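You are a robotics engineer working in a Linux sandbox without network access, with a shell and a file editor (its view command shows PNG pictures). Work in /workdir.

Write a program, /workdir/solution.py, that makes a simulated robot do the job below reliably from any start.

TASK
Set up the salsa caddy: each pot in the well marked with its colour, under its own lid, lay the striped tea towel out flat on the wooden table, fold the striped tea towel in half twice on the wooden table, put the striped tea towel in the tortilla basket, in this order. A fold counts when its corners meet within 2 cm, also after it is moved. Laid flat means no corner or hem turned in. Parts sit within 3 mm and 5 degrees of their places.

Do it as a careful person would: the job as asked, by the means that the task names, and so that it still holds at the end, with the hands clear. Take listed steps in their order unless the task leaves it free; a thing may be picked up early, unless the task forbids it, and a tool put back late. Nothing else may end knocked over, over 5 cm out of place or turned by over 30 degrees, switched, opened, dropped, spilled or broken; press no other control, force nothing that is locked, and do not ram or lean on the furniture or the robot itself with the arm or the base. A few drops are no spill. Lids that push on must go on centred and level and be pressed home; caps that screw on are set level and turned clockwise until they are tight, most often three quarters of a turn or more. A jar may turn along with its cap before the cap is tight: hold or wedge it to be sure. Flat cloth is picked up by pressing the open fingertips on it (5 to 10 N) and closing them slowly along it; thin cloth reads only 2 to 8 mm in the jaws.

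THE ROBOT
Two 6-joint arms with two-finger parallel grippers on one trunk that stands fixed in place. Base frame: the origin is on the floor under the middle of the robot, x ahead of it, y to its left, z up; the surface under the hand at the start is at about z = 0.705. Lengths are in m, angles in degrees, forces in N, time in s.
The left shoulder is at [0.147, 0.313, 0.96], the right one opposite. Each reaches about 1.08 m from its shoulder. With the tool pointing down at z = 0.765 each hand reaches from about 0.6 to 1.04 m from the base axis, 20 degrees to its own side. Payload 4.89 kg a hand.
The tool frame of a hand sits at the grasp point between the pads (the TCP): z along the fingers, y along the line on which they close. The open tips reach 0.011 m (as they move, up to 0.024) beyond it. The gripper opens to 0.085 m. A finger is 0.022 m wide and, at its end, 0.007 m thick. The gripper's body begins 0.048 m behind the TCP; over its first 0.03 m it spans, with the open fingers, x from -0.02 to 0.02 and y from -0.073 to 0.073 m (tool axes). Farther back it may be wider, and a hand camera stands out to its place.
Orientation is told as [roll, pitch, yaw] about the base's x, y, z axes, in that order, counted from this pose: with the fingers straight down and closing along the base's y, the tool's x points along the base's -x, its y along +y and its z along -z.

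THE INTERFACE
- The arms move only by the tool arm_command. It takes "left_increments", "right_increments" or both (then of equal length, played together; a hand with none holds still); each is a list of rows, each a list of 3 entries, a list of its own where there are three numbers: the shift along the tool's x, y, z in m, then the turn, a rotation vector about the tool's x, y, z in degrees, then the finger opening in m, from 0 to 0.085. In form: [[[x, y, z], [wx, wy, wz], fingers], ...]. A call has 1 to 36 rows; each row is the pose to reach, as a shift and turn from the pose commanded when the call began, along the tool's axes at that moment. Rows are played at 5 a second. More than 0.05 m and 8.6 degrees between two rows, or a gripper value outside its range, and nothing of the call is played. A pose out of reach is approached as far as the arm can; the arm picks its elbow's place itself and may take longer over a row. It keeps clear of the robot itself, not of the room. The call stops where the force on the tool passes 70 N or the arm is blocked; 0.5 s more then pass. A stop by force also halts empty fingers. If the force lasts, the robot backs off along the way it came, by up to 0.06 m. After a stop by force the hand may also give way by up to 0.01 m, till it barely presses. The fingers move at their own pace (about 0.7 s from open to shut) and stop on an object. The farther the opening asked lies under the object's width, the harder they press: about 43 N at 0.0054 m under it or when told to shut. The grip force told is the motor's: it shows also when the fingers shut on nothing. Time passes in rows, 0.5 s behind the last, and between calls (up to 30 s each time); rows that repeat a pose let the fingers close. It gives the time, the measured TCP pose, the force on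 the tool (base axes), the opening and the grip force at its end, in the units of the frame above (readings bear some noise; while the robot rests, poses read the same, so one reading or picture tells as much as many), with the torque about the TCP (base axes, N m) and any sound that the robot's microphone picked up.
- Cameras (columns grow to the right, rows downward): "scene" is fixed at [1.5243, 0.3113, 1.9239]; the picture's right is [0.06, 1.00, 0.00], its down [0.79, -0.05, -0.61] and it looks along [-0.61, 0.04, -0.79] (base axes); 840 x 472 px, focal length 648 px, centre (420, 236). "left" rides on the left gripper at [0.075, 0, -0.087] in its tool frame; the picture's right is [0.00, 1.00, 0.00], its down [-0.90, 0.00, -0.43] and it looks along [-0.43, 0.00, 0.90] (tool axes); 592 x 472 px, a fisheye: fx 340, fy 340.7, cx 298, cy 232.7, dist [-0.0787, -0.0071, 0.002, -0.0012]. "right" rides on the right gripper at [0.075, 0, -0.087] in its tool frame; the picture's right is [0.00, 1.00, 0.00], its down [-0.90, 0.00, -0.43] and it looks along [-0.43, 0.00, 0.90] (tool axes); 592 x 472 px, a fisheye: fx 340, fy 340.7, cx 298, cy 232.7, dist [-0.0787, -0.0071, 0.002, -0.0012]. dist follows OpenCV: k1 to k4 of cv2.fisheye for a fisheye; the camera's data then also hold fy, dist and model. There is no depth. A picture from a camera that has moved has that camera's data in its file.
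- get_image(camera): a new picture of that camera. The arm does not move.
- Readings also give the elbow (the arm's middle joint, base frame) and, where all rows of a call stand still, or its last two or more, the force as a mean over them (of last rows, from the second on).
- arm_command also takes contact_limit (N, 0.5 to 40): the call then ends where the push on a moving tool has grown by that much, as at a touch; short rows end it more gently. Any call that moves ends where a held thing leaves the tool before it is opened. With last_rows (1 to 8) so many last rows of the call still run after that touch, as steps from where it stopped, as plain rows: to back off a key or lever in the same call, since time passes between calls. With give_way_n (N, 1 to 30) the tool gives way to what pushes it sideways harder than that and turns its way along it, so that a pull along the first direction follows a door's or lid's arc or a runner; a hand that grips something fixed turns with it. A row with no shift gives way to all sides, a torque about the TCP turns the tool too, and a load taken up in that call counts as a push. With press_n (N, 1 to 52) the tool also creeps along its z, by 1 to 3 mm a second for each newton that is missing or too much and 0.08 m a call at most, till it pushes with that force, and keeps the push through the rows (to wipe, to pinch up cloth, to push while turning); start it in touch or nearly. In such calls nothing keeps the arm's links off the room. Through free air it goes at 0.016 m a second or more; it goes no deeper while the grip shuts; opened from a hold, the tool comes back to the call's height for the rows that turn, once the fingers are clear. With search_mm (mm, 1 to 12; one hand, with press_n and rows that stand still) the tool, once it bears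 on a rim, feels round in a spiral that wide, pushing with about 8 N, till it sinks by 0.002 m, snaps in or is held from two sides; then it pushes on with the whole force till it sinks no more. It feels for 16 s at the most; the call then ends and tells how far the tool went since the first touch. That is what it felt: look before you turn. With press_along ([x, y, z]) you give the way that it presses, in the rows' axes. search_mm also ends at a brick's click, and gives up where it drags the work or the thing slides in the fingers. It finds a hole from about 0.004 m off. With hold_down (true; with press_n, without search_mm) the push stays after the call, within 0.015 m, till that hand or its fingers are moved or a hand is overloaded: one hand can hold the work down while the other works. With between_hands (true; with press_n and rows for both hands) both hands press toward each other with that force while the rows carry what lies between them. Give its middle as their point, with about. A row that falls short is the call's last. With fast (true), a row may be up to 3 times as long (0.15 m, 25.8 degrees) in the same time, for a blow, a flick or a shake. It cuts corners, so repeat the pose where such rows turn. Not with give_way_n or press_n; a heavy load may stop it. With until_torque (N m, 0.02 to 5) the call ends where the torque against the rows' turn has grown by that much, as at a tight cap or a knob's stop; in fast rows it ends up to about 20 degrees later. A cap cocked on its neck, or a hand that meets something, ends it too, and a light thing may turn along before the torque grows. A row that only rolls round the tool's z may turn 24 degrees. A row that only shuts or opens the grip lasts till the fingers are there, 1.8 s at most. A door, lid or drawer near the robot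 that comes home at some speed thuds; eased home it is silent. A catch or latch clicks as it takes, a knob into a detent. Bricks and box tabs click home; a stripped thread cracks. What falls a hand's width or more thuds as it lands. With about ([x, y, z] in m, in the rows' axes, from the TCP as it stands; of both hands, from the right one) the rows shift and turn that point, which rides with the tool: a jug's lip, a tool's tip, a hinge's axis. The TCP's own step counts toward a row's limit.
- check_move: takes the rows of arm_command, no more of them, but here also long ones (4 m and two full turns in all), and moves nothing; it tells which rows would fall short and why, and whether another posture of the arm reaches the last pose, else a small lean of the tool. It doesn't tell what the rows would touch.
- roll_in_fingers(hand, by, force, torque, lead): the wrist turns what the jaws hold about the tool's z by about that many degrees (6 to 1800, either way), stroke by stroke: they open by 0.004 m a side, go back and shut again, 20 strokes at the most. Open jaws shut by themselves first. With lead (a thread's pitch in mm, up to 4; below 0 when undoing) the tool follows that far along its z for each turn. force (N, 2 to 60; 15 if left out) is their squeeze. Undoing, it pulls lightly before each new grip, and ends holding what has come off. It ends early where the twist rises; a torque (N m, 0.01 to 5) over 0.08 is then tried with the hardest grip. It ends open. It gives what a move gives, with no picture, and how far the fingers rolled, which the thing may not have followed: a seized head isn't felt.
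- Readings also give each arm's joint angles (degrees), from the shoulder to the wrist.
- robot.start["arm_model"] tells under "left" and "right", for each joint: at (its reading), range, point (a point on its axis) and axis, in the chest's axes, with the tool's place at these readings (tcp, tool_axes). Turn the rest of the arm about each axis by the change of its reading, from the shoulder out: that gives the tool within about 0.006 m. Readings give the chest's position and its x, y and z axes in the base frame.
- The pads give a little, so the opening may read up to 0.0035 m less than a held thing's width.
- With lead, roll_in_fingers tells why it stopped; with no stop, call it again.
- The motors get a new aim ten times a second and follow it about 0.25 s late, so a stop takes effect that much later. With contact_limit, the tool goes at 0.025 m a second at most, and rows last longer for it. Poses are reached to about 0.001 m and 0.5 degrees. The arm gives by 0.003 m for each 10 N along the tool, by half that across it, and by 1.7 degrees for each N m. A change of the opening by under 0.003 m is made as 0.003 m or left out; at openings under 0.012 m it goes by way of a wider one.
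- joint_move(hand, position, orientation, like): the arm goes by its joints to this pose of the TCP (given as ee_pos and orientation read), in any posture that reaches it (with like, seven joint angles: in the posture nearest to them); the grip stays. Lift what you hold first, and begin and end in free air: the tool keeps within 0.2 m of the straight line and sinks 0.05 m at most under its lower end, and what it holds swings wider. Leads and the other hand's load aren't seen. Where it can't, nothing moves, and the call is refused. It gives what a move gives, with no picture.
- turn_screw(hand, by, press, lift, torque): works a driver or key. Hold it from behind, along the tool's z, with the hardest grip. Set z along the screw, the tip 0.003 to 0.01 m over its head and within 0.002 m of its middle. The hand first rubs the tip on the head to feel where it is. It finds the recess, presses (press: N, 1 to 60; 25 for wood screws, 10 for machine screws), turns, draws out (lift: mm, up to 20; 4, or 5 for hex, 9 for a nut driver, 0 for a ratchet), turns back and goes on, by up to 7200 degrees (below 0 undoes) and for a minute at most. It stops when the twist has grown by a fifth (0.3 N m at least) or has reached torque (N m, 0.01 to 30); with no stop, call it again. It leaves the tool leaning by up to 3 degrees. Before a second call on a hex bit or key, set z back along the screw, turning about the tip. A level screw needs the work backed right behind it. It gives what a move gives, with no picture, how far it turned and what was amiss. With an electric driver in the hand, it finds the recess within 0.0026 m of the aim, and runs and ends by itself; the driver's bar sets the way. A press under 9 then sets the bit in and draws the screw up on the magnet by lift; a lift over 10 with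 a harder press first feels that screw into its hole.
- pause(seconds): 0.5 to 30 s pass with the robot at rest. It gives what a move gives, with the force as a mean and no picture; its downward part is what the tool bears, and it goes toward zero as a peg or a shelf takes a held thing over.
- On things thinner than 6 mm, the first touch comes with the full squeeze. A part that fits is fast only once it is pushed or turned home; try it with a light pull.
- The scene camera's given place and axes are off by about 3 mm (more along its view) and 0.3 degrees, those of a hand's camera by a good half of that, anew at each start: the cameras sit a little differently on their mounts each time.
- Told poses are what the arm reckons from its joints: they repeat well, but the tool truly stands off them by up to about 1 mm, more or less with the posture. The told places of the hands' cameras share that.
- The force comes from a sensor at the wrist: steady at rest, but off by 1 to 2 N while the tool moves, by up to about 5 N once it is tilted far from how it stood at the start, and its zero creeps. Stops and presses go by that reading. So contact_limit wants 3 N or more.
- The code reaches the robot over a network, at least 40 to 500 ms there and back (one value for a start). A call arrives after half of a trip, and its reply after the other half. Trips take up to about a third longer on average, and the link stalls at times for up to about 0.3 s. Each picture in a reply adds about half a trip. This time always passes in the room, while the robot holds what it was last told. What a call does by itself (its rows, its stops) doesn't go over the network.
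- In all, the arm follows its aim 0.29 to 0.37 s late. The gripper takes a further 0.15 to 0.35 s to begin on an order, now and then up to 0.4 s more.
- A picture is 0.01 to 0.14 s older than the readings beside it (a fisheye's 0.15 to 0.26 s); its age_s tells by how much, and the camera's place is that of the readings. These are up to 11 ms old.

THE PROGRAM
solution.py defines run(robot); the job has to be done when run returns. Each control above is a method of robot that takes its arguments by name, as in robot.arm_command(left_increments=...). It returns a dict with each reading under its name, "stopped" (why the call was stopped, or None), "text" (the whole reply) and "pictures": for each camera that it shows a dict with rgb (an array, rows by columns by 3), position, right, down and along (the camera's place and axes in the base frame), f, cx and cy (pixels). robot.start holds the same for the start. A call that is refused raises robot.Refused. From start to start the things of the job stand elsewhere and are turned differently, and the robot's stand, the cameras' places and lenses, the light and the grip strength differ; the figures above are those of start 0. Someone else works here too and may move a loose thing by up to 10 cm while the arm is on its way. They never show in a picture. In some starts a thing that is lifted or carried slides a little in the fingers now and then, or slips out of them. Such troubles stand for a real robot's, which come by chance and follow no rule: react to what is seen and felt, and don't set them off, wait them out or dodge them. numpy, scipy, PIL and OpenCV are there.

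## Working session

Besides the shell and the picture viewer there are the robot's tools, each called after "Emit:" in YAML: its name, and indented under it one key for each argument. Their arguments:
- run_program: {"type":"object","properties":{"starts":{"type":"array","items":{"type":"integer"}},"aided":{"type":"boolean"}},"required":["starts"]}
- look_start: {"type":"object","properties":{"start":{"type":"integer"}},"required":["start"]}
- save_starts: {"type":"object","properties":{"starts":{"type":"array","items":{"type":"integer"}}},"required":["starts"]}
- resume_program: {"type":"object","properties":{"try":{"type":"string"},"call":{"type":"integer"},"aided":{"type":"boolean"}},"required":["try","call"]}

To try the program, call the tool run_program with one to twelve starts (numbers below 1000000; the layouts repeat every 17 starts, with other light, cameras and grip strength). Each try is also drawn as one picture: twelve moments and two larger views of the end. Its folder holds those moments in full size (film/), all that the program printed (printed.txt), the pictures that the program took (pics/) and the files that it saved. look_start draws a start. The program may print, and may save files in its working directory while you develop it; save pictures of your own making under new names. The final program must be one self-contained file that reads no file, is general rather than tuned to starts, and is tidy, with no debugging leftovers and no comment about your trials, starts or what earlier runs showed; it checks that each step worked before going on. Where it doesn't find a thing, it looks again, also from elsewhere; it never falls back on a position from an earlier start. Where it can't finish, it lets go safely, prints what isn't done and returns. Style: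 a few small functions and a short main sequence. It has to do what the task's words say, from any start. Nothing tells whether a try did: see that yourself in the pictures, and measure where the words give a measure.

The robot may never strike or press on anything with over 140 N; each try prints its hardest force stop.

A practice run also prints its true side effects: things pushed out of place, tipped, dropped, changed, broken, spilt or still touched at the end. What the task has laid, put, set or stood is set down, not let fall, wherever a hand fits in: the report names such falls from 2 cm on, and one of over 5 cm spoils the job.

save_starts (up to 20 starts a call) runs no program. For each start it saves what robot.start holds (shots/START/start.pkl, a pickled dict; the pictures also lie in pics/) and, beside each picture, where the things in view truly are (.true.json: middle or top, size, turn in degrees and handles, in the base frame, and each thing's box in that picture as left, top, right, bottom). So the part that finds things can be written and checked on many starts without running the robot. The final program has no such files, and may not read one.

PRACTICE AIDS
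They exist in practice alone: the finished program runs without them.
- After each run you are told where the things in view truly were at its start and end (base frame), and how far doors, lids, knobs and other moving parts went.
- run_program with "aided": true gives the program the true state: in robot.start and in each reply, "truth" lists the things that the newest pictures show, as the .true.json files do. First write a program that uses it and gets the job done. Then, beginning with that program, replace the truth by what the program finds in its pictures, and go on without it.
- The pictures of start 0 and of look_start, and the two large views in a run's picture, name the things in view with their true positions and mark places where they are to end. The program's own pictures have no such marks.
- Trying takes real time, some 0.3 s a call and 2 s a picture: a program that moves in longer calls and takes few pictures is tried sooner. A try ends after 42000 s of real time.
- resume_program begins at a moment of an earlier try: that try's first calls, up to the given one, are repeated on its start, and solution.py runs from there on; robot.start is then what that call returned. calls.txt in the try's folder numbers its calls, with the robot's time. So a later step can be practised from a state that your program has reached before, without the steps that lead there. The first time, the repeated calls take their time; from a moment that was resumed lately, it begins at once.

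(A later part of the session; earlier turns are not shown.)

```bash
cd /workdir && cat src/30_ware.py src/40_salsa.py
```

```text
# ---------------------------------------------------------------- seeing the caddy, pots and lids

TABLE = 0.705
COLOURS = ('red', 'yellow', 'green')
CADDY_TOP, WELL_SPACING, LABEL_TO_WELL = TABLE + 0.024, 0.07, 0.0425
SEAT = {'pot': TABLE + 0.036, 'lid': TABLE + 0.068}                # height of the middle when in place
OUTER = {'pot': ((-0.024, 0.0265), (0.024, 0.027)),                 # rings: (height above the middle, radius)
         'seated pot': ((-0.012, 0.0267), (0.024, 0.027)),
         'lid': ((-0.0145, 0.0228), (-0.0078, 0.027), (-0.0068, 0.027), (0.0145, 0.0075)),
         'seated lid': ((-0.044, 0.0267), (-0.0068, 0.027), (0.0145, 0.0075))}
INNER = {'pot': ((0.024, 0.0235),), 'seated pot': ((0.024, 0.0235),), 'well': ((0.0, 0.0272),)}
AROUND = ray(np.arange(0, 360, 6)).T
Ware = namedtuple('Ware', 'kind colour middle axis')
Caddy = namedtuple('Caddy', 'wells across')


def tint(rgb, colour):
    """How strongly pixels show a colour; about 0 for wood and white, 0.3 and more for the glazes."""
    r, g, b = np.moveaxis(ndimage.gaussian_filter(rgb, (0.7, 0.7, 0)), -1, 0)
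    strength = {'red': r - g - 1.5 * np.abs(g - b), 'green': 1.3 * np.minimum(g - r, g - b),
                'yellow': g - b - np.maximum(0.8 * (r - g), 3 * (g - r))}[colour]
    return np.clip(strength / (np.maximum(r, g) + 12), 0, 0.4)


def label_score(strength):
    """Where a raster of 2 mm cells shows a label: coloured at both ends, plain for some way before it."""
    patch = cv2.blur(strength, (5, 7))
    before = np.maximum(np.roll(cv2.blur(strength, (25, 5)), 7, 0), 1.5 * np.roll(cv2.blur(strength, (25, 15)), 20, 0))
    ends = patch - np.maximum(before, 0.7 * np.roll(patch, -7, 0))
    return (np.roll(ends, 10, 1) + np.roll(ends, -10, 1)) / 2 - np.abs(np.roll(ends, 10, 1) - np.roll(ends, -10, 1)) / 4


def find_caddy(picture, near, half):
    """The middle of each colour's well and the direction from its label to it, from the row of labels."""
    grid, best = Grid.around((0, 0), half, 0.002), (0.135, None)
    for angle in range(-36, 37, 4):
        xy = near + grid.xy @ np.array([ray(angle), ray(angle + 90)])
        rgb, seen = sample(picture, np.dstack([xy, np.full(xy.shape[:2], CADDY_TOP)]))
        bars = [label_score(tint(rgb, colour) * seen) * np.roll(seen, 10, 0) for colour in COLOURS]
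        for places in permutations((-1, 0, 1)):
            score = np.cbrt(np.prod([np.roll(bar, -35 * place, 1).clip(0) for bar, place in zip(bars, places)], 0))
            if score.max() > best[0]:
                middle = xy[np.unravel_index(score.argmax(), score.shape)] + LABEL_TO_WELL * ray(angle)
                wells = middle + WELL_SPACING * np.outer(places, ray(angle + 90))
                best = score.max(), Caddy(dict(zip(COLOURS, wells)), ray(angle))
    return best[1]


def contour(picture, ware, rings):
    """For each direction, the farthest point that some of a thing's rings cover on the table's level."""
    circle = np.c_[AROUND, np.zeros(len(AROUND))] @ turn(lean_between(UP, ware.axis)).T
    points = onto_level(picture, np.vstack([ware.middle + height * ware.axis + radius * circle for height, radius in rings]), TABLE)
    return points[np.argmax(points @ AROUND.T, 0)]


def find_edges(picture, points, reach, colour=None):
    """Along each direction from a contour, where a colour (or else the dark) ends, and whether it does."""
    step = 0.5 * np.linalg.norm(at(points.mean(0), TABLE) - picture['position']) / picture['f']
    offsets = step * np.arange(-int(reach / step) - 6, int(reach / step) + 7)
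    xy = points[:, None] + offsets[:, None] * AROUND[:, None]
    rgb = sample(picture, np.dstack([xy, np.full(xy.shape[:2], TABLE)]))[0]
    if colour:
        strength = tint(rgb, colour)
        strength = np.clip((strength - np.median(strength[:, -1]) - 0.02) / 0.1, 0, 1)
        score = np.linalg.norm(rgb[:, 3:-7] - rgb[:, 7:-3], axis=-1) * (strength[:, :-10] - strength[:, 10:])
    else:
        score = 100 * np.log(rgb[:, 7:-3].sum(-1) / rgb[:, 3:-7].sum(-1))
    return xy[np.arange(len(xy)), 5 + score.argmax(1)], score.max(1) > 8


def fit(ware, picture, shift=(0.01, 0.01, 0.005), tilt=20.0, reaches=(0.014, 0.009, 0.005, 0.0025)):
    """The pose that suits a picture best, and the share of its contours that the picture confirms."""
    basis = turn(lean_between(UP, ware.axis))
    shapes = [(rings, colour) for rings, colour in ((OUTER.get(ware.kind), ware.colour), (INNER.get(ware.kind), None)) if rings]

    def posed(x):
        return ware._replace(middle=ware.middle + x[:3] * shift, axis=basis @ turn([x[3] * tilt, x[4] * tilt, 0]) @ UP)

    def misses(x):
        return np.concatenate([np.sum((xy - contour(picture, posed(x), rings)) * AROUND, 1)[found]
                               for (rings, _), (xy, found) in zip(shapes, edges)])

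    x = np.zeros(5)
    for reach in reaches:
        edges = [find_edges(picture, contour(picture, posed(x), rings), reach, colour) for rings, colour in shapes]
        x = least_squares(lambda y: np.r_[np.arctan(misses(y - 1) * 3 / reach), y - 1], x + 1, max_nfev=15, xtol=1e-3).x - 1
    return posed(x), np.sum(np.abs(misses(x)) < 0.0012) / len(AROUND) / len(shapes)


def hollow(brightness):
    dark, bright = np.percentile(brightness, (5, 85))
    return dark < 0.65 * bright


def fit_resting(ware, picture):
    """Like fit, but a thing counts as upright unless a tilt suits the picture clearly better."""
    upright, tilted = fit(ware, picture, tilt=0), fit(ware, picture)
    return tilted if tilted[1] > upright[1] + 0.04 else upright


def find_ware(picture, near, half, kind, colour, caddy):
    """The pot or lid of a colour about a place, or None."""
    grid, z = Grid.around(near, half, 0.002), TABLE + {'pot': 0.031, 'lid': 0.022}[kind]
    rgb, seen = sample(picture, grid.points(z))
    strength = tint(rgb, colour) * seen
    label = grid.xy - onto_level(picture, at(caddy.wells[colour] - LABEL_TO_WELL * caddy.across, CADDY_TOP), z)
    strength[(np.abs(label @ caddy.across) < 0.012) & (np.linalg.norm(label, axis=-1) < 0.03)] = 0
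    score = grid.blur(strength, 0.013) - grid.blur(np.minimum(strength, 0.2), 0.05)
    found = [(None, 0.5)]
    for _ in range(3):
        if score.max() < 0.1:
            break
        distance = np.linalg.norm(grid.xy - grid.xy[np.unravel_index(score.argmax(), score.shape)], axis=-1)
        body = biggest((distance < 0.055) & (strength > 0.6 * np.percentile(strength[distance < 0.02], 70)), distance < 0.02)
        if hollow(rgb.max(-1)[body]) == (kind == 'pot'):
            middle = at(grid.xy[body].mean(0), z)
            raised = at(onto_level(picture, middle, SEAT[kind]), SEAT[kind])
            on_caddy = min(np.linalg.norm(raised[:2] - well) for well in caddy.wells.values()) < 0.025
            found.append(fit_resting(Ware(kind, colour, raised if on_caddy else middle, UP), picture))
        score[(distance < 0.04) | body] = 0
    return max(found, key=lambda pair: pair[1])[0]


def shown_in_place(picture, caddy, kind, colour):
    """Whether a picture shows the open pot, or the pot under its lid, in the well of its colour."""
    seat = at(caddy.wells[colour], SEAT[kind])
    ware, share = fit(Ware('seated ' + kind, colour, seat, UP), picture, (0.004, 0.004, 0.004), 0, (0.009, 0.005, 0.003))
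    top = at(ware.middle, SEAT['lid'] - 0.008) + np.arange(0.01, 0.026, 0.001)[:, None, None] * np.c_[AROUND, 0 * AROUND[:, 0]]
    print('   shown', kind, colour, r3(ware.middle - seat), r3(share, 2), hollow(sample(picture, top)[0].max(-1)))
    return (share > 0.42 and np.linalg.norm(ware.middle[:2] - seat[:2]) < 0.006
            and hollow(sample(picture, top)[0].max(-1)) == (kind == 'pot'))


# ---------------------------------------------------------------- setting up the caddy

Grip = namedtuple('Grip', 'height before shut width carry foot')
GRIPS = {'pot': Grip(height=0.021, before=OPEN, shut=0.048, width=0.0535, carry=TABLE + 0.125, foot=0.012),
         'lid': Grip(height=0.026, before=0.05, shut=0.008, width=0.016, carry=TABLE + 0.135, foot=0.0065)}
SPOTS = ((0, 0), (0.12, 0), (0, -0.2), (0, 0.2), (-0.12, 0), (0.25, -0.15), (0.25, 0.15))


class Salsa:
    """The left hand puts the pots into their wells and the lids onto their pots."""

    def __init__(self, arms):
        self.arms, self.caddy, self.seated, self.origin = arms, None, set(), None

    def move(self, *way, **options):
        return self.arms.move({'left': way}, **options)

    def look(self, xy, z=TABLE + 0.345):
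        self.move(To(at(xy + (0.095, 0), z), 0))
        return self.arms.picture('left')

    def survey(self):
        """Find the caddy afresh; gives the picture."""
        near = np.mean(list(self.caddy.wells.values()), 0) if self.caddy else np.array([0.48, 0.58])
        for spot in SPOTS:
            picture = self.look(near + spot)
            self.caddy = find_caddy(picture, near + spot, 0.26)
            if self.caddy:
                middle = np.mean(list(self.caddy.wells.values()), 0)
                return picture if np.linalg.norm(middle - near - spot) < 0.04 else self.survey()
        raise GiveUp('the salsa caddy is not to be seen')

    def search(self, picture, kind, colour, attempt):
        """Find a loose pot or lid, and the yaw that keeps the fingers farthest from the other things."""
        near = np.mean(list(self.caddy.wells.values()), 0)
        for spot in np.roll(SPOTS, -(attempt // 2), 0):
            picture = self.look(near + spot) if any(spot) else picture
            ware = find_ware(picture, near + spot + (0.1, 0), 0.3, kind, colour, self.caddy)
            if ware:
                others = [find_ware(picture, ware.middle, 0.14, 'pot', other, self.caddy) for other in COLOURS
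                          if (kind, colour) != ('pot', other)]
                return ware, free_yaw(ware, [other.middle[:2] for other in others if other])
        raise GiveUp(f'the {colour} {kind} is not to be seen')

    def look_closely(self, ware, yaw):
        """The thing as it stands now; where it glares, it is looked at from another side."""
        for side in (yaw, yaw - np.copysign(90, yaw)):
            self.move(To(at(ware.middle, ware.middle[2] + 0.125), side, OPEN))
            found = find_ware(self.arms.picture('left'), ware.middle, 0.07, ware.kind, ware.colour, self.caddy)
            if found:
                return found
        return None

    def pick(self, ware, yaw):
        """Look closely, take the thing along its axis and lift it; tells whether it is held."""
        grip = GRIPS[ware.kind]
        ware = self.look_closely(ware, yaw)
        if not ware:
            return False
        self.origin = grasp = ware.middle + grip.height * ware.axis
        self.move(To(grasp + 0.045 * ware.axis, yaw, grip.before, lean_between(UP, ware.axis)))
        if not self.move(self.arms.toward('left', grasp), step=0.005, contact_limit=6):
            self.move(To(opening=grip.shut))
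        if abs(self.arms.opening('left') - grip.width) > 0.004 or self.arms.aim['left'].opening > grip.width:
            self.withdraw(grip.before)
            return False
        return not self.move(self.arms.above('left', 0.02), To(at(grasp, grip.carry)), step=0.03)

    def withdraw(self, opening):
        self.move(To(opening=opening))
        self.move(self.arms.above('left', 0.07), To(opening=OPEN))

    def aim(self, kind, colour):
        """See the held thing and its place in one picture; gives the waypoint that would seat it."""
        arms, grip = self.arms, GRIPS[kind]
        yaw = heading(self.caddy.across) + np.copysign(90, arms.aim['left'].yaw)
        well = self.caddy.wells[colour]
        if self.move(To(at(well + 0.075 * ray(yaw), grip.carry), yaw), step=0.03):
            return None
        picture, tcp = arms.picture('left'), arms.position('left')
        held, _ = fit(Ware(kind, colour, tcp - grip.height * UP, UP), picture, (0.004, 0.004, 0.005), 8, (0.02, 0.012, 0.007, 0.004))
        place = Ware('well', None, at(well, CADDY_TOP), UP) if kind == 'pot' else Ware('seated pot', colour, at(well, SEAT['pot']), UP)
        seen, share = fit(place, picture, (0.005, 0.005, 0.005), 0, (0.012, 0.008, 0.005, 0.003))
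        print('   aim', r3(held.middle - tcp, 4), r3(held.axis), r3(seen.middle - place.middle, 4), r3(share, 2))
        if share < 0.65:
            return None
        lean = lean_between(held.axis, UP) * (held.axis[2] < np.cos(np.radians(2)))
        return To(at(well, SEAT[kind]) + seen.middle - place.middle - turn(lean) @ (held.middle - tcp), yaw, None, lean)

    def insert(self, goal, kind):
        """Lower the held thing and press it home; where it lands on the rim, step away from the point that bears."""
        arms, foot, seat = self.arms, GRIPS[kind].foot, goal.position
        self.move(goal._replace(position=at(seat, arms.position('left')[2])), goal._replace(position=seat + (foot + 0.005) * UP), step=0.025)
        for _ in range(8):
            self.move(arms.toward('left', seat - 0.005 * UP), step=0.002, contact_limit=4)
            touch, force, moment = arms.position('left'), arms.force('left'), arms.moment('left')
            self.move(arms.above('left', -0.003), To())
            push, torque = arms.force('left') - force, arms.moment('left') - moment
            print('   insert', r3(touch - goal.position, 4), r3(push, 1), r3(torque))
            if not self.holds(kind):
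                return False
            if touch[2] - seat[2] < foot / 2 - 0.0002 and push[2] > 2:
                return True
            if push[2] > 2:
                seat = at(touch - 0.0008 * unit(np.cross(UP, torque) - 0.045 * push * (1, 1, 0)), seat[2])
                self.move(arms.above('left', 0.006), arms.toward('left', at(seat, touch[2] + 0.002)), step=0.006)
        self.move(To(at(seat, GRIPS[kind].carry)))
        return False

    def holds(self, kind):
        return abs(self.arms.opening('left') - GRIPS[kind].width) < 0.004

    def place(self, kind, colour):
        """Seat the held thing, or else set it back where it stood."""
        try:
            for attempt in range(4):
                if attempt:
                    self.survey()
                goal = self.aim(kind, colour)
                if goal and self.holds(kind) and self.insert(goal, kind):
                    self.seated.add((kind, colour))
                if (kind, colour) in self.seated or not self.holds(kind):
                    break
        finally:
            if (kind, colour) not in self.seated and self.holds(kind):
                self.move(To(at(self.origin, GRIPS[kind].carry)))
                self.move(To(self.origin - 0.012 * UP), step=0.005, contact_limit=4)
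            self.withdraw(GRIPS[kind].width + 0.016)

    def set_up(self):
        attempts = Counter()
        while True:
            picture = self.survey()
            for colour in COLOURS:
                kind = 'lid' if ('lid', colour) in self.seated else 'pot'
                if (kind, colour) in self.seated and not shown_in_place(picture, self.caddy, kind, colour):
                    self.seated.discard((kind, colour))
            missing = [thing for thing in product(SEAT, COLOURS) if thing not in self.seated]
            print('MISSING', missing)
            if not missing:
                return
            kind, colour = missing[0]
            if attempts[kind, colour] == 7:
                raise GiveUp(f'the {colour} {kind} does not go into its place')
            if self.pick(*self.search(picture, kind, colour, attempts[kind, colour])):
                self.place(kind, colour)
            attempts[kind, colour] += 1


def free_yaw(ware, obstacles):
    """The yaw at which the open fingers keep clear of obstacles and close along the thing's tilt, if any."""
    def merit(yaw):
        fingers = ware.middle[:2] + np.outer((0.048, -0.048), ray(yaw + 90))
        room = min([0.06] + [np.linalg.norm(fingers - xy, axis=1).min() for xy in obstacles])
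        return room + 0.03 * abs(ware.axis[:2] @ ray(yaw + 90)) - 0.00001 * abs(yaw)
    return max(range(-90, 91, 15), key=merit)
```

```bash
cd /workdir && cat src/50_see_towel.py; cat dev/log.py dev/cfg.py dev/gaps.py dev/full.py dev/x.py
```

```text
# ---------------------------------------------------------------- seeing the towel and its surroundings

LONG, WIDE, WHITE_HEM = 0.434, 0.311, 0.0105         # one long hem is white, the other is a stripe
BASKET, BASKET_RIM = np.array([0.214, 0.278]), TABLE + 0.036
Box = namedtuple('Box', 'middle angle size')       # a level rectangle; size is along the angle and across it
Tip = namedtuple('Tip', 'point inward along across flaw bulk')
Tip.__doc__ = """A tip of the outline with its ways into the cloth. The flaw is under 1 for a flat corner of the towel;
the bulk is the share of its surroundings that the cloth covers."""
Hem = namedtuple('Hem', 'right left side')         # side is 1 if the cloth lies toward the robot


class Lost(Exception):
    """The towel is not where, or not as, it should be."""


def warmth(rgb):
    """About 0 for white, 0.5 to 1 for wood, more for the stripes."""
    return ndimage.gaussian_filter(np.log(rgb[..., 0] / rgb[..., 2]), 0.6)


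def corners_of(box):
    return box.middle + (np.array([(-1, -1), (1, -1), (1, 1), (-1, 1)]) * box.size / 2) @ [ray(box.angle), ray(box.angle + 90)]


def find_table_edge(picture):
    """The x at which the bright, warm table top begins."""
    x, y, _ = picture['position']
    grid = Grid((x - 0.135, x + 0.05), (y - 0.2, y + 0.2), 0.001)
    rgb, seen = sample(picture, grid.points(TABLE))
    wood = warmth(rgb) + np.log(rgb[..., 0])
    steps = np.median((wood[6:] - wood[:-6]) * seen[:-6], 1)
    return grid.xy[3 + steps.argmax(), 0, 0] if steps.max() > 0.25 else None


def find_basket(picture, near):
    """The basket by its walls, which are yellower than all around them, or None."""
    grid, best = Grid.around((0, 0), 0.3, 0.003), (0.03, None)
    sizes = [tuple(np.rint((BASKET[::-1] + margin) / grid.cell).astype(int) | 1) for margin in (-0.018, 0.012, 0.042)]
    for angle in np.arange(-36, 37, 1.5):
        xy = near + grid.xy @ np.array([ray(angle), ray(angle + 90)])
        rgb, seen = sample(picture, np.dstack([xy, np.full(xy.shape[:2], BASKET_RIM)]))
        yellow = np.log(rgb[..., 1] ** 2 / rgb[..., 0] / rgb[..., 2])
        yellow = np.clip(yellow - np.median(yellow[seen]), 0, 0.1) * seen
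        sums = [cv2.boxFilter(yellow, -1, size, normalize=False) for size in sizes]
        walls, ground = np.diff(sums, axis=0) / np.diff(np.prod(sizes, 1))[:, None, None]
        if np.max(walls - ground) > best[0]:
            best = np.max(walls - ground), Box(xy[np.unravel_index(np.argmax(walls - ground), walls.shape)], angle, BASKET)
    return best[1]


def find_step(picture, point, way, width):
    """The sharpest edge about a point that crosses a direction, rather one that leads into the white."""
    offsets = np.arange(-0.016, 0.016, 0.0005)
    xy = point + offsets[:, None, None] * way + np.linspace(-width, width, 17)[:, None] * ray(heading(way) + 90)
    whiteness = np.log(sample(picture, np.dstack([xy, np.full(xy.shape[:2], TABLE + 0.002)]))[0][..., 2] + 30)
    steps = whiteness[6:] - whiteness[:-6]
    score = ndimage.gaussian_filter(np.maximum(steps, -0.5 * steps).mean(1), 1.5)
    print('   STEP', r3(offsets[3 + score.argmax()], 4), r3(score.max(), 2))
    if score.max() < 0.12:
        raise Lost
    return point + offsets[3 + score.argmax()] * way


class Cloth:
    """The towel's white bands in one steep picture, with the stripes between them."""

    def __init__(self, picture, grid, z=TABLE + 0.002):
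        self.rgb, self.seen = sample(picture, grid.points(z))
        self.grid, self.z, self.warm = grid, z, warmth(self.rgb)
        self.white = self.white_bands(self.rgb, self.seen)
        body = ndimage.binary_fill_holes(grid.morph(self.white, cv2.MORPH_CLOSE, 0.022))
        self.cover(body & grid.morph(biggest(grid.morph(body, cv2.MORPH_OPEN, 0.016)), cv2.MORPH_DILATE, 0.014), self.white)
        rows, columns = np.gradient(grid.blur(self.warm, 0.002))
        self.grain = -(rows + 1j * columns) ** 2 * (self.depth > 0.004)      # twice the stripes' direction
        self.lay = np.arctan2(grid.blur(self.grain.imag, 0.01), grid.blur(self.grain.real, 0.01))
        self.white_depth = grid.depth(self.white & self.mask)

    def cover(self, mask, sharp):
        """Take a mask as the cloth; its rim counts where it is sharp."""
        self.mask, self.points, self.depth = mask, self.grid.xy[mask], self.grid.depth(mask)
        self.area, self.rim = len(self.points) * self.grid.cell ** 2, mask & sharp & (self.depth < self.grid.cell)

    def resembling(self, part):
        """Where the picture looks more like a part of the cloth than like the ground around it."""
        colour = np.log(self.rgb)
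        cloth, ground = colour[part & (self.depth > 0.004)], colour[self.seen & (np.abs(self.depth + 0.022) < 0.008)]
        if min(len(cloth), len(ground)) < 50:
            return np.zeros_like(part)
        contrast = cloth.mean(0) - ground.mean(0)
        weights = np.linalg.solve(np.cov(cloth.T) + np.cov(ground.T) + 1e-4 * np.eye(3), contrast)
        return (colour - ground.mean(0)) @ weights > 0.6 * contrast @ weights

    def whole(self, layered=False):
        """The cloth with a stripe that runs along its rim and, if it lies in layers, with the hems that stick out."""
        grid, whole, fringe = self.grid, copy(self), self.resembling(self.white_depth < -0.003)
        fringe = (fringe | self.resembling(self.white)) & (self.depth > -0.04) if layered else fringe & (self.depth > -0.016)
        whole.cover(biggest(grid.morph(grid.morph(self.mask | fringe, cv2.MORPH_CLOSE, 0.006), cv2.MORPH_OPEN, 0.006)), True)
        return whole

    def white_bands(self, rgb, seen):
        """Grow the surely white up to sharp edges; glare fades softly into the wood and so stays out."""
        grid, blue = self.grid, rgb[..., 2]
        ground = ndimage.grey_closing(self.warm, size=2 * [int(0.07 / grid.cell)])
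        sure = seen & (ground - self.warm > 0.5) & (blue > 1.25 * np.median(blue[seen]))
        sure &= biggest(grid.morph(grid.morph(sure, cv2.MORPH_CLOSE, 0.022), cv2.MORPH_OPEN, 0.02))
        if not sure.any():
            return sure
        excess, dim = self.warm - np.median(self.warm[sure]), blue / np.median(blue[sure])
        beside_edge = grid.morph(ndimage.gaussian_gradient_magnitude(self.warm, 1) > 0.07, cv2.MORPH_DILATE, 0.012)
        seeds = np.where(sure & beside_edge & (np.abs(excess) < 0.07), 1, 2 * (~seen | (np.abs(excess - 0.1) > 0.32) | (dim < 0.45)))
        image = np.uint8(np.clip(np.dstack([60 + 200 * excess, 100 * dim, 0 * dim]), 0, 255))
        labels = cv2.watershed(np.pad(image, ((1, 1), (1, 1), (0, 0))), np.pad(seeds.astype(np.int32), 1))[1:-1, 1:-1]
        return (labels == 1) | (labels < 0) & (excess < 0.35)

    def inside(self, xy):
        return self.grid.read(self.depth, xy)

    def tips(self):
        hull = cv2.approxPolyDP(cv2.convexHull(np.float32(1000 * self.points)), 6, True)[:, 0].astype(float) / 1000
        return [self.tip_at(point) for point in hull]

    def tip_at(self, point):
        """One of the towel's corners has two straight edges that meet squarely, one of them along the stripes."""
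        distance = np.linalg.norm(self.grid.xy - point, axis=-1)
        inward, bulk = unit(self.grid.xy[self.mask & (distance < 0.05)].mean(0) - point), self.mask[distance < 0.05].mean()
        grain = self.grain[distance < 0.08].sum()
        rim = self.grid.xy[self.rim & (distance > 0.02) & (distance < 0.08)]
        edges = [rim[side * (rim - point) @ ray(heading(inward) + 90) > 0] for side in (1, -1)]
        if min(map(len, edges)) < 10:
            return Tip(point, inward, inward, inward, 9.0, bulk)
        ways, normals = np.array([np.linalg.svd(edge - edge.mean(0))[2] for edge in edges]).swapaxes(0, 1)
        apex = np.linalg.lstsq(normals, [edge.mean(0) @ normal for edge, normal in zip(edges, normals)], rcond=None)[0]
        along, across = sorted((way * np.sign(way @ inward) for way in ways), key=lambda way: abs(wrap(2 * heading(way) - np.degrees(np.angle(grain)))))
        flaw = max(np.linalg.norm(self.points - apex, axis=1).min() / 0.008, abs(along @ across) / 0.25,
                   max(np.std(edge @ normal) for edge, normal in zip(edges, normals)) / 0.0027,
                   abs(wrap(2 * heading(along) - np.degrees(np.angle(grain)))) / 25)
        return Tip(apex if flaw < 2 else point, inward, along, across, flaw, bulk)

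    def pinch_spot(self, point, angles, margin):
        """The place nearest to a point where both fingertips rest on cloth, and the line along which they close."""
        spots = Grid.around(point, 0.09, 0.002).xy.reshape(-1, 2)
        best = (np.inf, None, None)
        for angle in angles:
            tips = np.array(list(product((-0.0235, 0, 0.0235), (-0.008, 0.008)))) @ [ray(angle), ray(angle + 90)]
            cost = np.linalg.norm(spots - point, axis=1) + 5 * np.maximum(margin - self.inside(spots[:, None] + tips).min(1), 0)
            best = min(best, (cost.min(), spots[cost.argmin()], angle), key=lambda choice: choice[0])
        return best[1:]

    def stripes(self, xy, reach=0.04):
        """The heading of the stripes about a point."""
        return np.degrees(np.angle(self.grain[np.linalg.norm(self.grid.xy - xy, axis=-1) < reach].sum())) / 2

    def parallel(self, angle):
        """1 where the stripes run at this heading, -1 where they run across it."""
        return np.cos(self.lay - np.radians(2 * angle))

    def long_bands(self):
        """The middle lines, from right to left, of the white bands that show for nearly the towel's length."""
        across, along = np.moveaxis(Grid((-0.24, 0.24), (-0.3, 0.3), 0.003).xy[..., None], 2, 0)
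        runs, bands = [], []
        for angle, bend in product(range(30, 151, 3), (-0.5, 0, 0.5)):
            xy = self.points.mean(0) + along * ray(angle) + (across + bend * along ** 2) * ray(angle + 90)
            inside = self.grid.read(np.minimum(1000 * self.white_depth - 1.5, self.parallel(angle) - 0.3), xy) > 0
            labels, _ = ndimage.label(inside, [[0, 0, 0], [1, 1, 1], [0, 0, 0]])
            runs += [xy[run][0] for run in ndimage.find_objects(labels) if run[1].stop - run[1].start > 100]
        for run in sorted(runs, key=len, reverse=True):
            if all(np.linalg.norm(band - run[len(run) // 2], axis=1).min() > 0.025 for band in bands):
                shifts = np.outer(np.linspace(-0.016, 0.016, 17), ray(heading(run[-1] - run[0]) + 90))
                middle = shifts[self.grid.read(self.white_depth, run[:, None] + shifts).argmax(1)]
                bands.append(run + ndimage.median_filter(middle, (21, 1)))
        return bands

    def long_hems(self):
        """Where to pinch the long hems that lie on top: in their outermost white band, near its ends. Those with
        flat corners come first, and of these the far one, since drawing the towel over the table's edge smooths it."""
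        hems, tips = [], self.tips()
        for band in self.long_bands():
            angle = heading(band[-1] - band[0])
            across, neighbour = ray(angle + 90), (self.parallel(angle) > 0.6) & (self.white_depth > 0.009)
            beside = [self.grid.read(neighbour, band + np.array([0.04, 0.05])[:, None, None] * side * across).max(0).mean() for side in (1, -1)]
            if min(beside) > 0.3 or max(beside) < 0.45:
                continue
            side, spots = np.sign(beside[0] - beside[1]), []
            merit = min(0.003 * len(band), 0.41) + 0.008 * side
            for end, inward in ((band[0], ray(angle)), (band[-1], -ray(angle))):
                spot = end + 0.03 * inward - 0.014 * side * across
                tip = min(tips, key=lambda tip: np.linalg.norm(tip.point - end))
                if np.linalg.norm(tip.point - end) < 0.06:
                    spot += inward * min((tip.point - end) @ inward, 0)
                    merit += 0.08 * (2 - np.clip(tip.flaw, 1, 2))
                spots.append(self.pinch_spot(spot, [angle], 0.004)[0])
            hems.append((merit, Hem(*spots, side)))
        return [hem for _, hem in sorted(hems, key=lambda pair: -pair[0])]

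    def box(self):
        """The least rectangle around the outline, its first size more along x."""
        middle, size, angle = cv2.minAreaRect(np.float32(1000 * self.points))
        return Box(np.array(middle) / 1000, wrap(angle, 90), np.array(size)[::1 if abs(wrap(angle, 180)) < 45 else -1] / 1000)

    def corners(self):
        """The tips nearest to the corners of the box."""
        return [self.tip_at(self.points[np.linalg.norm(self.points - xy, axis=1).argmin()]) for xy in corners_of(self.box())]

    def unevenness(self):
        """Under 1 if the towel lies flat: it has its full size, and no corner or hem is turned in."""
        corners = self.corners()
        a, b, c, d = (corner.point for corner in corners)
        sides = np.linalg.norm([b - a, c - d, d - a, c - b], axis=1)
        return max(*(corner.flaw / 1.15 for corner in corners), *np.abs(sides - (WIDE, WIDE, LONG, LONG)) / 0.014,
                   (1 - self.area / WIDE / LONG) / 0.035)

    def measures(self, size, slack=0.02):
        """Whether the outline is a well filled rectangle of about this size."""
        found = self.box().size if self.area else np.zeros(2)
        return np.abs(found - size - 0.004).max() < slack and self.area > 0.9 * found.prod()

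    def dog_ears(self):
        """The corners of the box that a towel which otherwise lies flat leaves bare."""
        if not self.measures(np.array([WIDE, LONG])):
            return []
        return [xy for xy, tip in zip(corners_of(self.box()), self.corners())
                if tip.flaw > 1.15 and 0.007 < np.linalg.norm(self.points - xy, axis=1).min() < 0.04]

    def halving_line(self, insets=(0, 0)):
        """Two points, near its ends, of the line that runs away from the robot and halves the cloth."""
        axes = np.array([ray(self.box().angle), ray(self.box().angle + 90)])
        along, across = axes @ self.points.T
        core = along[np.abs(across - across.mean()) < 0.025]
        ends = np.percentile(core, 0.5) + insets[0], np.percentile(core, 99.5) - insets[1]
        return np.array([(end, (np.max(section) + np.min(section)) / 2) for end in ends
                         for section in [across[np.abs(along - end) < 0.022]]]) @ axes

    def white_side(self):
        """The way from the stripe's edge that halves the towel into the white beside it."""
        box = self.box()
        along, across = [ray(box.angle), ray(box.angle + 90)] @ (self.grid.xy[self.white & self.mask] - box.middle).T
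        offsets = across[along > 0] - np.percentile(across[along > 0], (0.5, 99.5)).mean()
        return ray(box.angle + 90) * np.sign(offsets[np.abs(offsets) < 0.024].mean())

    def first_band(self, y):
        """The x at which the nearest white band of full width begins, behind a stripe of full width."""
        xs = self.points[:, 0].min() + np.arange(-0.015, 0.09, 0.001)
        white = self.grid.read(self.white, np.stack(np.meshgrid(xs, y + np.linspace(-0.003, 0.003, 7)), -1)).mean(0) > 0.5
        for run, in ndimage.find_objects(ndimage.label(white)[0]):
            if 29 < run.stop - run.start < 43 and not white[run.start - 8:run.start].any():
                return xs[run.start]
        return xs[-1]

    def corner_gap(self, aslant, hem):
        """How far apart the four corners of the folded towel lie. The outline shows those that stick out. The uppermost
        lies a hem's width before the first white band, whose end a picture taken aslant shows as a fine dark line."""
        corners = [self.points[np.argmin(self.points @ ray(self.box().angle + angle))] for angle in (13, 70)]
        x = self.first_band(corners[1][1] + 0.025) + 0.014
        rim = self.points[np.abs(self.points[:, 0] - x) < 0.006, 1].min(initial=corners[1][1] + 0.03)
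        ys, along = rim + np.arange(0.045, -0.01, -0.0005), np.linspace(-0.006, 0.006, 13)
        blue = [sample(aslant, np.dstack(np.broadcast_arrays(x + along, ys[:, None] + slant * along, self.z + 0.002)))[0][..., 2]
                for slant in np.linspace(-0.3, 0.3, 7)]
        drops = np.log(np.mean(blue, 2)[:, :-3] / np.mean(blue, 2)[:, 3:]).max(0)
        edges = ys[:-3][(drops > 0.09) & (drops == ndimage.maximum_filter1d(drops, 7))]
        print('     line', r3(edges - rim), r3(drops[(drops > 0.04) & (drops == ndimage.maximum_filter1d(drops, 7))], 2))
        y = rim + (np.ptp(edges) if len(edges) else 0.03)
        corners += [(self.first_band(y + 0.005) - 0.0095 - hem, end) for end in (y, (y + rim) / 2)]
        print('   CORNERS', r3(np.array(corners) - corners[0])); global DBG; DBG = corners, self
        return max(np.hypot(*np.subtract(a, b)) for a, b in product(corners, corners))


import builtins, os, time
START = int(os.getcwd().split('start')[-1].split('_')[0]) if 'start' in os.getcwd().split('/')[-1] else -1
def print(*a):
    with open('log.txt', 'a') as f: builtins.print(*a, file=f)
def r3(v, n=3): return np.round(np.asarray(v, float), n).tolist()
LIMIT = 3600
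class TimeUp(Exception): pass
class Logged:
    def __init__(s, r): s.r = r; s.start = r.start; s.Refused = r.Refused; s.truth = {}; s.n = 0; s.last = None; s.t0 = time.time(); s.keep(r.start)
    def keep(s, r):
        if 'truth' in r: s.truth = r['truth']
    def things(s, n): return [t for t in s.truth if t['name'] == n]
    def tell(s):
        for t in s.things('striped tea towel'):
            line = f"   TOWEL {t['own_corners']} open {t['lies_open']} top {t['top_z']}".replace(', ', ',')
            if line != s.last: print(line); s.last = line
    def __getattr__(s, name):
        def call(**k):
            if time.time() - s.t0 > LIMIT: raise TimeUp
            r = getattr(s.r, name)(**k); s.n += 1; s.keep(r)
            if name == 'get_image':
                print(f"#{s.n} PIC {k['camera']}")
                if 'truth' in r:
                    import json; json.dump(r['truth'], open(f'truth{s.n:03d}.json', 'w'))
            else:
                for h in SIDE:
                    if h + '_increments' in k or name != 'arm_command':
                        o = {a: b for a, b in k.items() if 'incr' not in a}
                        print(f"#{s.n} t={r['t']:.0f}/{time.time()-s.t0:.0f} {h[0]} {r[h+'_ee_pos']} o={r[h+'_orientation']} F={r[h+'_ft_force']} w={r[h+'_opening']} g={r[h+'_grasp_force']} {o or ''} {(r['stopped'] or '')[:150]}".replace(', ', ','))
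            s.text = r.get('text'); s.tell()
            return r
        return call

LIMIT = 9000
TOWEL_ONLY = lambda s: False
AGAIN = True

def towel_truth(robot): return (robot.things('striped tea towel') or [None])[0]
def gaps(robot):
    t = towel_truth(robot)
    if not t: return None
    c = np.array(t['own_corners']); d = lambda i, j: round(1000 * np.linalg.norm(c[i] - c[j]))
    return [d(0, 1), d(2, 3), d(0, 3), d(1, 2), d(0, 2), d(1, 3)]
def report(robot):
    global print
    plain = print
    def print(*a):
        plain(*a)
        if a and a[0] == 'GRIP' and a[1] == 2 and 'AGAIN' in globals(): robot.get_image(camera='right')
        if a and a[0] == 'FOLDED':
            g = gaps(robot); plain('   GAPS', g)
            if g: builtins.print(f"{'#%d ' % robot.n * (a[1] == 1)}{max(g[:2]) if a[1] == 1 else max(g)}", end=', ' if a[1] < 3 else '; ')
        if a and str(a[0]).startswith(('Stopped', 'The job')): builtins.print(*a)

# dev wrapper: logs every call, reports truth at the checks; TOWEL_ONLY starts skip the pots; AGAIN repeats the towel
_run = run
def run(robot):
    robot = Logged(robot); report(robot)
    if TOWEL_ONLY(START): Salsa.set_up = Salsa.survey
    if AGAIN:
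        once = Towel.put_away
        def put_away(self):
            while True:
                once(self); print('ACCEPTED'); builtins.print('ok', end=' ')
                if time.time() - robot.t0 > LIMIT - 2700: return
                self.fetch(self.look_in_basket())
        Towel.put_away = put_away
    try: _run(robot)
    except TimeUp: builtins.print('TIME UP at', robot.n)

# helpers for resumed experiments
colour_gains = lambda picture: np.ones(3)
def begin(robot):
    robot.start.setdefault('pictures', {}); [robot.start['pictures'].setdefault(h, None) for h in SIDE]
    robot = Logged(robot); arms = Arms(robot)
    if not robot.things('wooden table') or not robot.things('striped tea towel'): robot.get_image(camera='left')
    tx, ty, _ = (robot.things('wooden table') or [{'top': (.686, -.136, 0)}])[0]['top']
    t = Towel(arms, Caddy({'red': np.array([tx - .346 + .14, ty + .256 + .33])}, ray(0)))
    for b in robot.things('tortilla basket'):
        if 'top' in b: t.basket = Box(np.array(b['top'][:2]), b['yaw'] + 90, BASKET)
    return robot, arms, t
def own(robot): return np.array(robot.things('striped tea towel')[0]['own_corners'])
def say(robot, arms, what):
    c = own(robot); V = lambda i, j: np.round(1000 * (c[i] - c[j])).astype(int).tolist(); D = lambda i, j: round(1000 * np.linalg.norm(c[i] - c[j]))
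    pairs = [(i, j) for i in range(4) for j in range(i) if D(i, j) < 130]
    builtins.print(f'#{robot.n}', what, 'w', arms.opening('left'), arms.opening('right'), 'z', np.round(1000 * c[:, 2] - 705).astype(int).tolist(), ' '.join(f'{i}{j}:{V(i, j)}'.replace(' ', '') for i, j in pairs))
def pair(middle, angle, half, z=None, lean=0):
    return {hand: To((lambda xy: xy if z is None else at(xy, z))(np.add(middle, side * half * ray(angle))), angle, None, side * lean * at(ray(angle + 90), 0)) for hand, side in SIDE.items()}
def ways(*pairs): return {hand: [p[hand] for p in pairs] for hand in SIDE}
def land(robot, t, middle, angle, half, length, x, lean=0, push=0.035):
    arms, high = t.arms, TOUCH + length + 0.035
    t.carry(ways(pair(middle, angle, half, high, lean)), 0.025); say(robot, arms, 'hang')
    back = (max(t.edge - 0.05, 0.3), t.y)
    t.carry(ways(*[pair(middle + (back - middle) * k / 4, angle + (90 - angle) * k / 4, half, high, lean) for k in range(1, 5)], pair(back, 90, half, TOUCH + 0.07, lean)), 0.025); say(robot, arms, 'beyond')
    t.carry(ways(pair((t.edge + 0.03, t.y), 90, half, TOUCH + 0.03, lean), pair((t.edge + x - 0.025, t.y), 90, half, TOUCH + 0.025, lean), pair((t.edge + x, t.y), 90, half, TOUCH + 0.008, lean)), 0.02); say(robot, arms, 'drawn')
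    arms.move({hand: [To(opening=0.02)] for hand in SIDE})
    arms.move(ways(pair((t.edge + x + push, t.y), 90, half, TOUCH + 0.008, lean)), step=0.012)
    t.rise(); say(robot, arms, 'released')
def nip(robot, t, hand, xy, yaw, force, opening, rows=1, lean=None, until=0.012):
    arms = t.arms; M = lambda *w, **k: arms.move({hand: list(w)}, **k)
    M(*[To(at(xy, TOUCH + r), yaw, opening, lean) for r in (0.08, 0.02)])
    M(arms.above(hand, -0.03), step=0.005, contact_limit=4)
    M(*[To()] * (2 + int(force > 12) * 4), press_n=force); z = arms.position(hand)[2]; f = arms.force(hand)[2]
    M(*[To(opening=o) for o in np.linspace(opening, until, rows + 1)[1:]], press_n=force); w = arms.opening(hand); f2 = arms.force(hand)[2]
    M(arms.above(hand, 0.003 + 0.0003 * max(force - 8, 0))._replace(opening=0))
    M(arms.above(hand, 0.04), step=0.015)
    say(robot, arms, f'F{force} o{opening} rows{rows} z{z} f{f},{f2} w{w}')
def unnip(t, hand, opening):
    arms = t.arms; M = lambda *w, **k: arms.move({hand: list(w)}, **k)
    M(arms.above(hand, -0.04), step=0.015); M(To(), To(opening=opening), To(), press_n=3); M(arms.above(hand, 0.06))
def tilted(middle, half, rise, lean, tilt, opening=None):
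    return {h: w._replace(opening=opening, lean=Rotation.from_matrix(turn([0, tilt, 0]) @ turn(w.lean)).as_rotvec(degrees=True)) for h, w in pair(middle, 90, half, TOUCH + rise, lean).items()}
def draw(robot, t, half, x, lean, tilt=35, y=None):
    arms = t.arms; y = t.y if y is None else y
    t.carry(ways(tilted((t.edge + 0.03, t.y), half, 0.03, lean, 0), tilted((t.edge + x - 0.025, y), half, 0.025, lean, tilt), tilted((t.edge + x, y), half, 0.009, lean, tilt)), 0.02); say(robot, arms, 'drawn')
    arms.move({hand: [To(opening=0.018)] for hand in SIDE}); say(robot, arms, 'opened')
    arms.move(ways(tilted((t.edge + x + 0.04, y), half, 0.035, lean, tilt)), step=0.015)
    t.rise(); say(robot, arms, f"released top {robot.things('striped tea towel')[0]['top_z']}")
```

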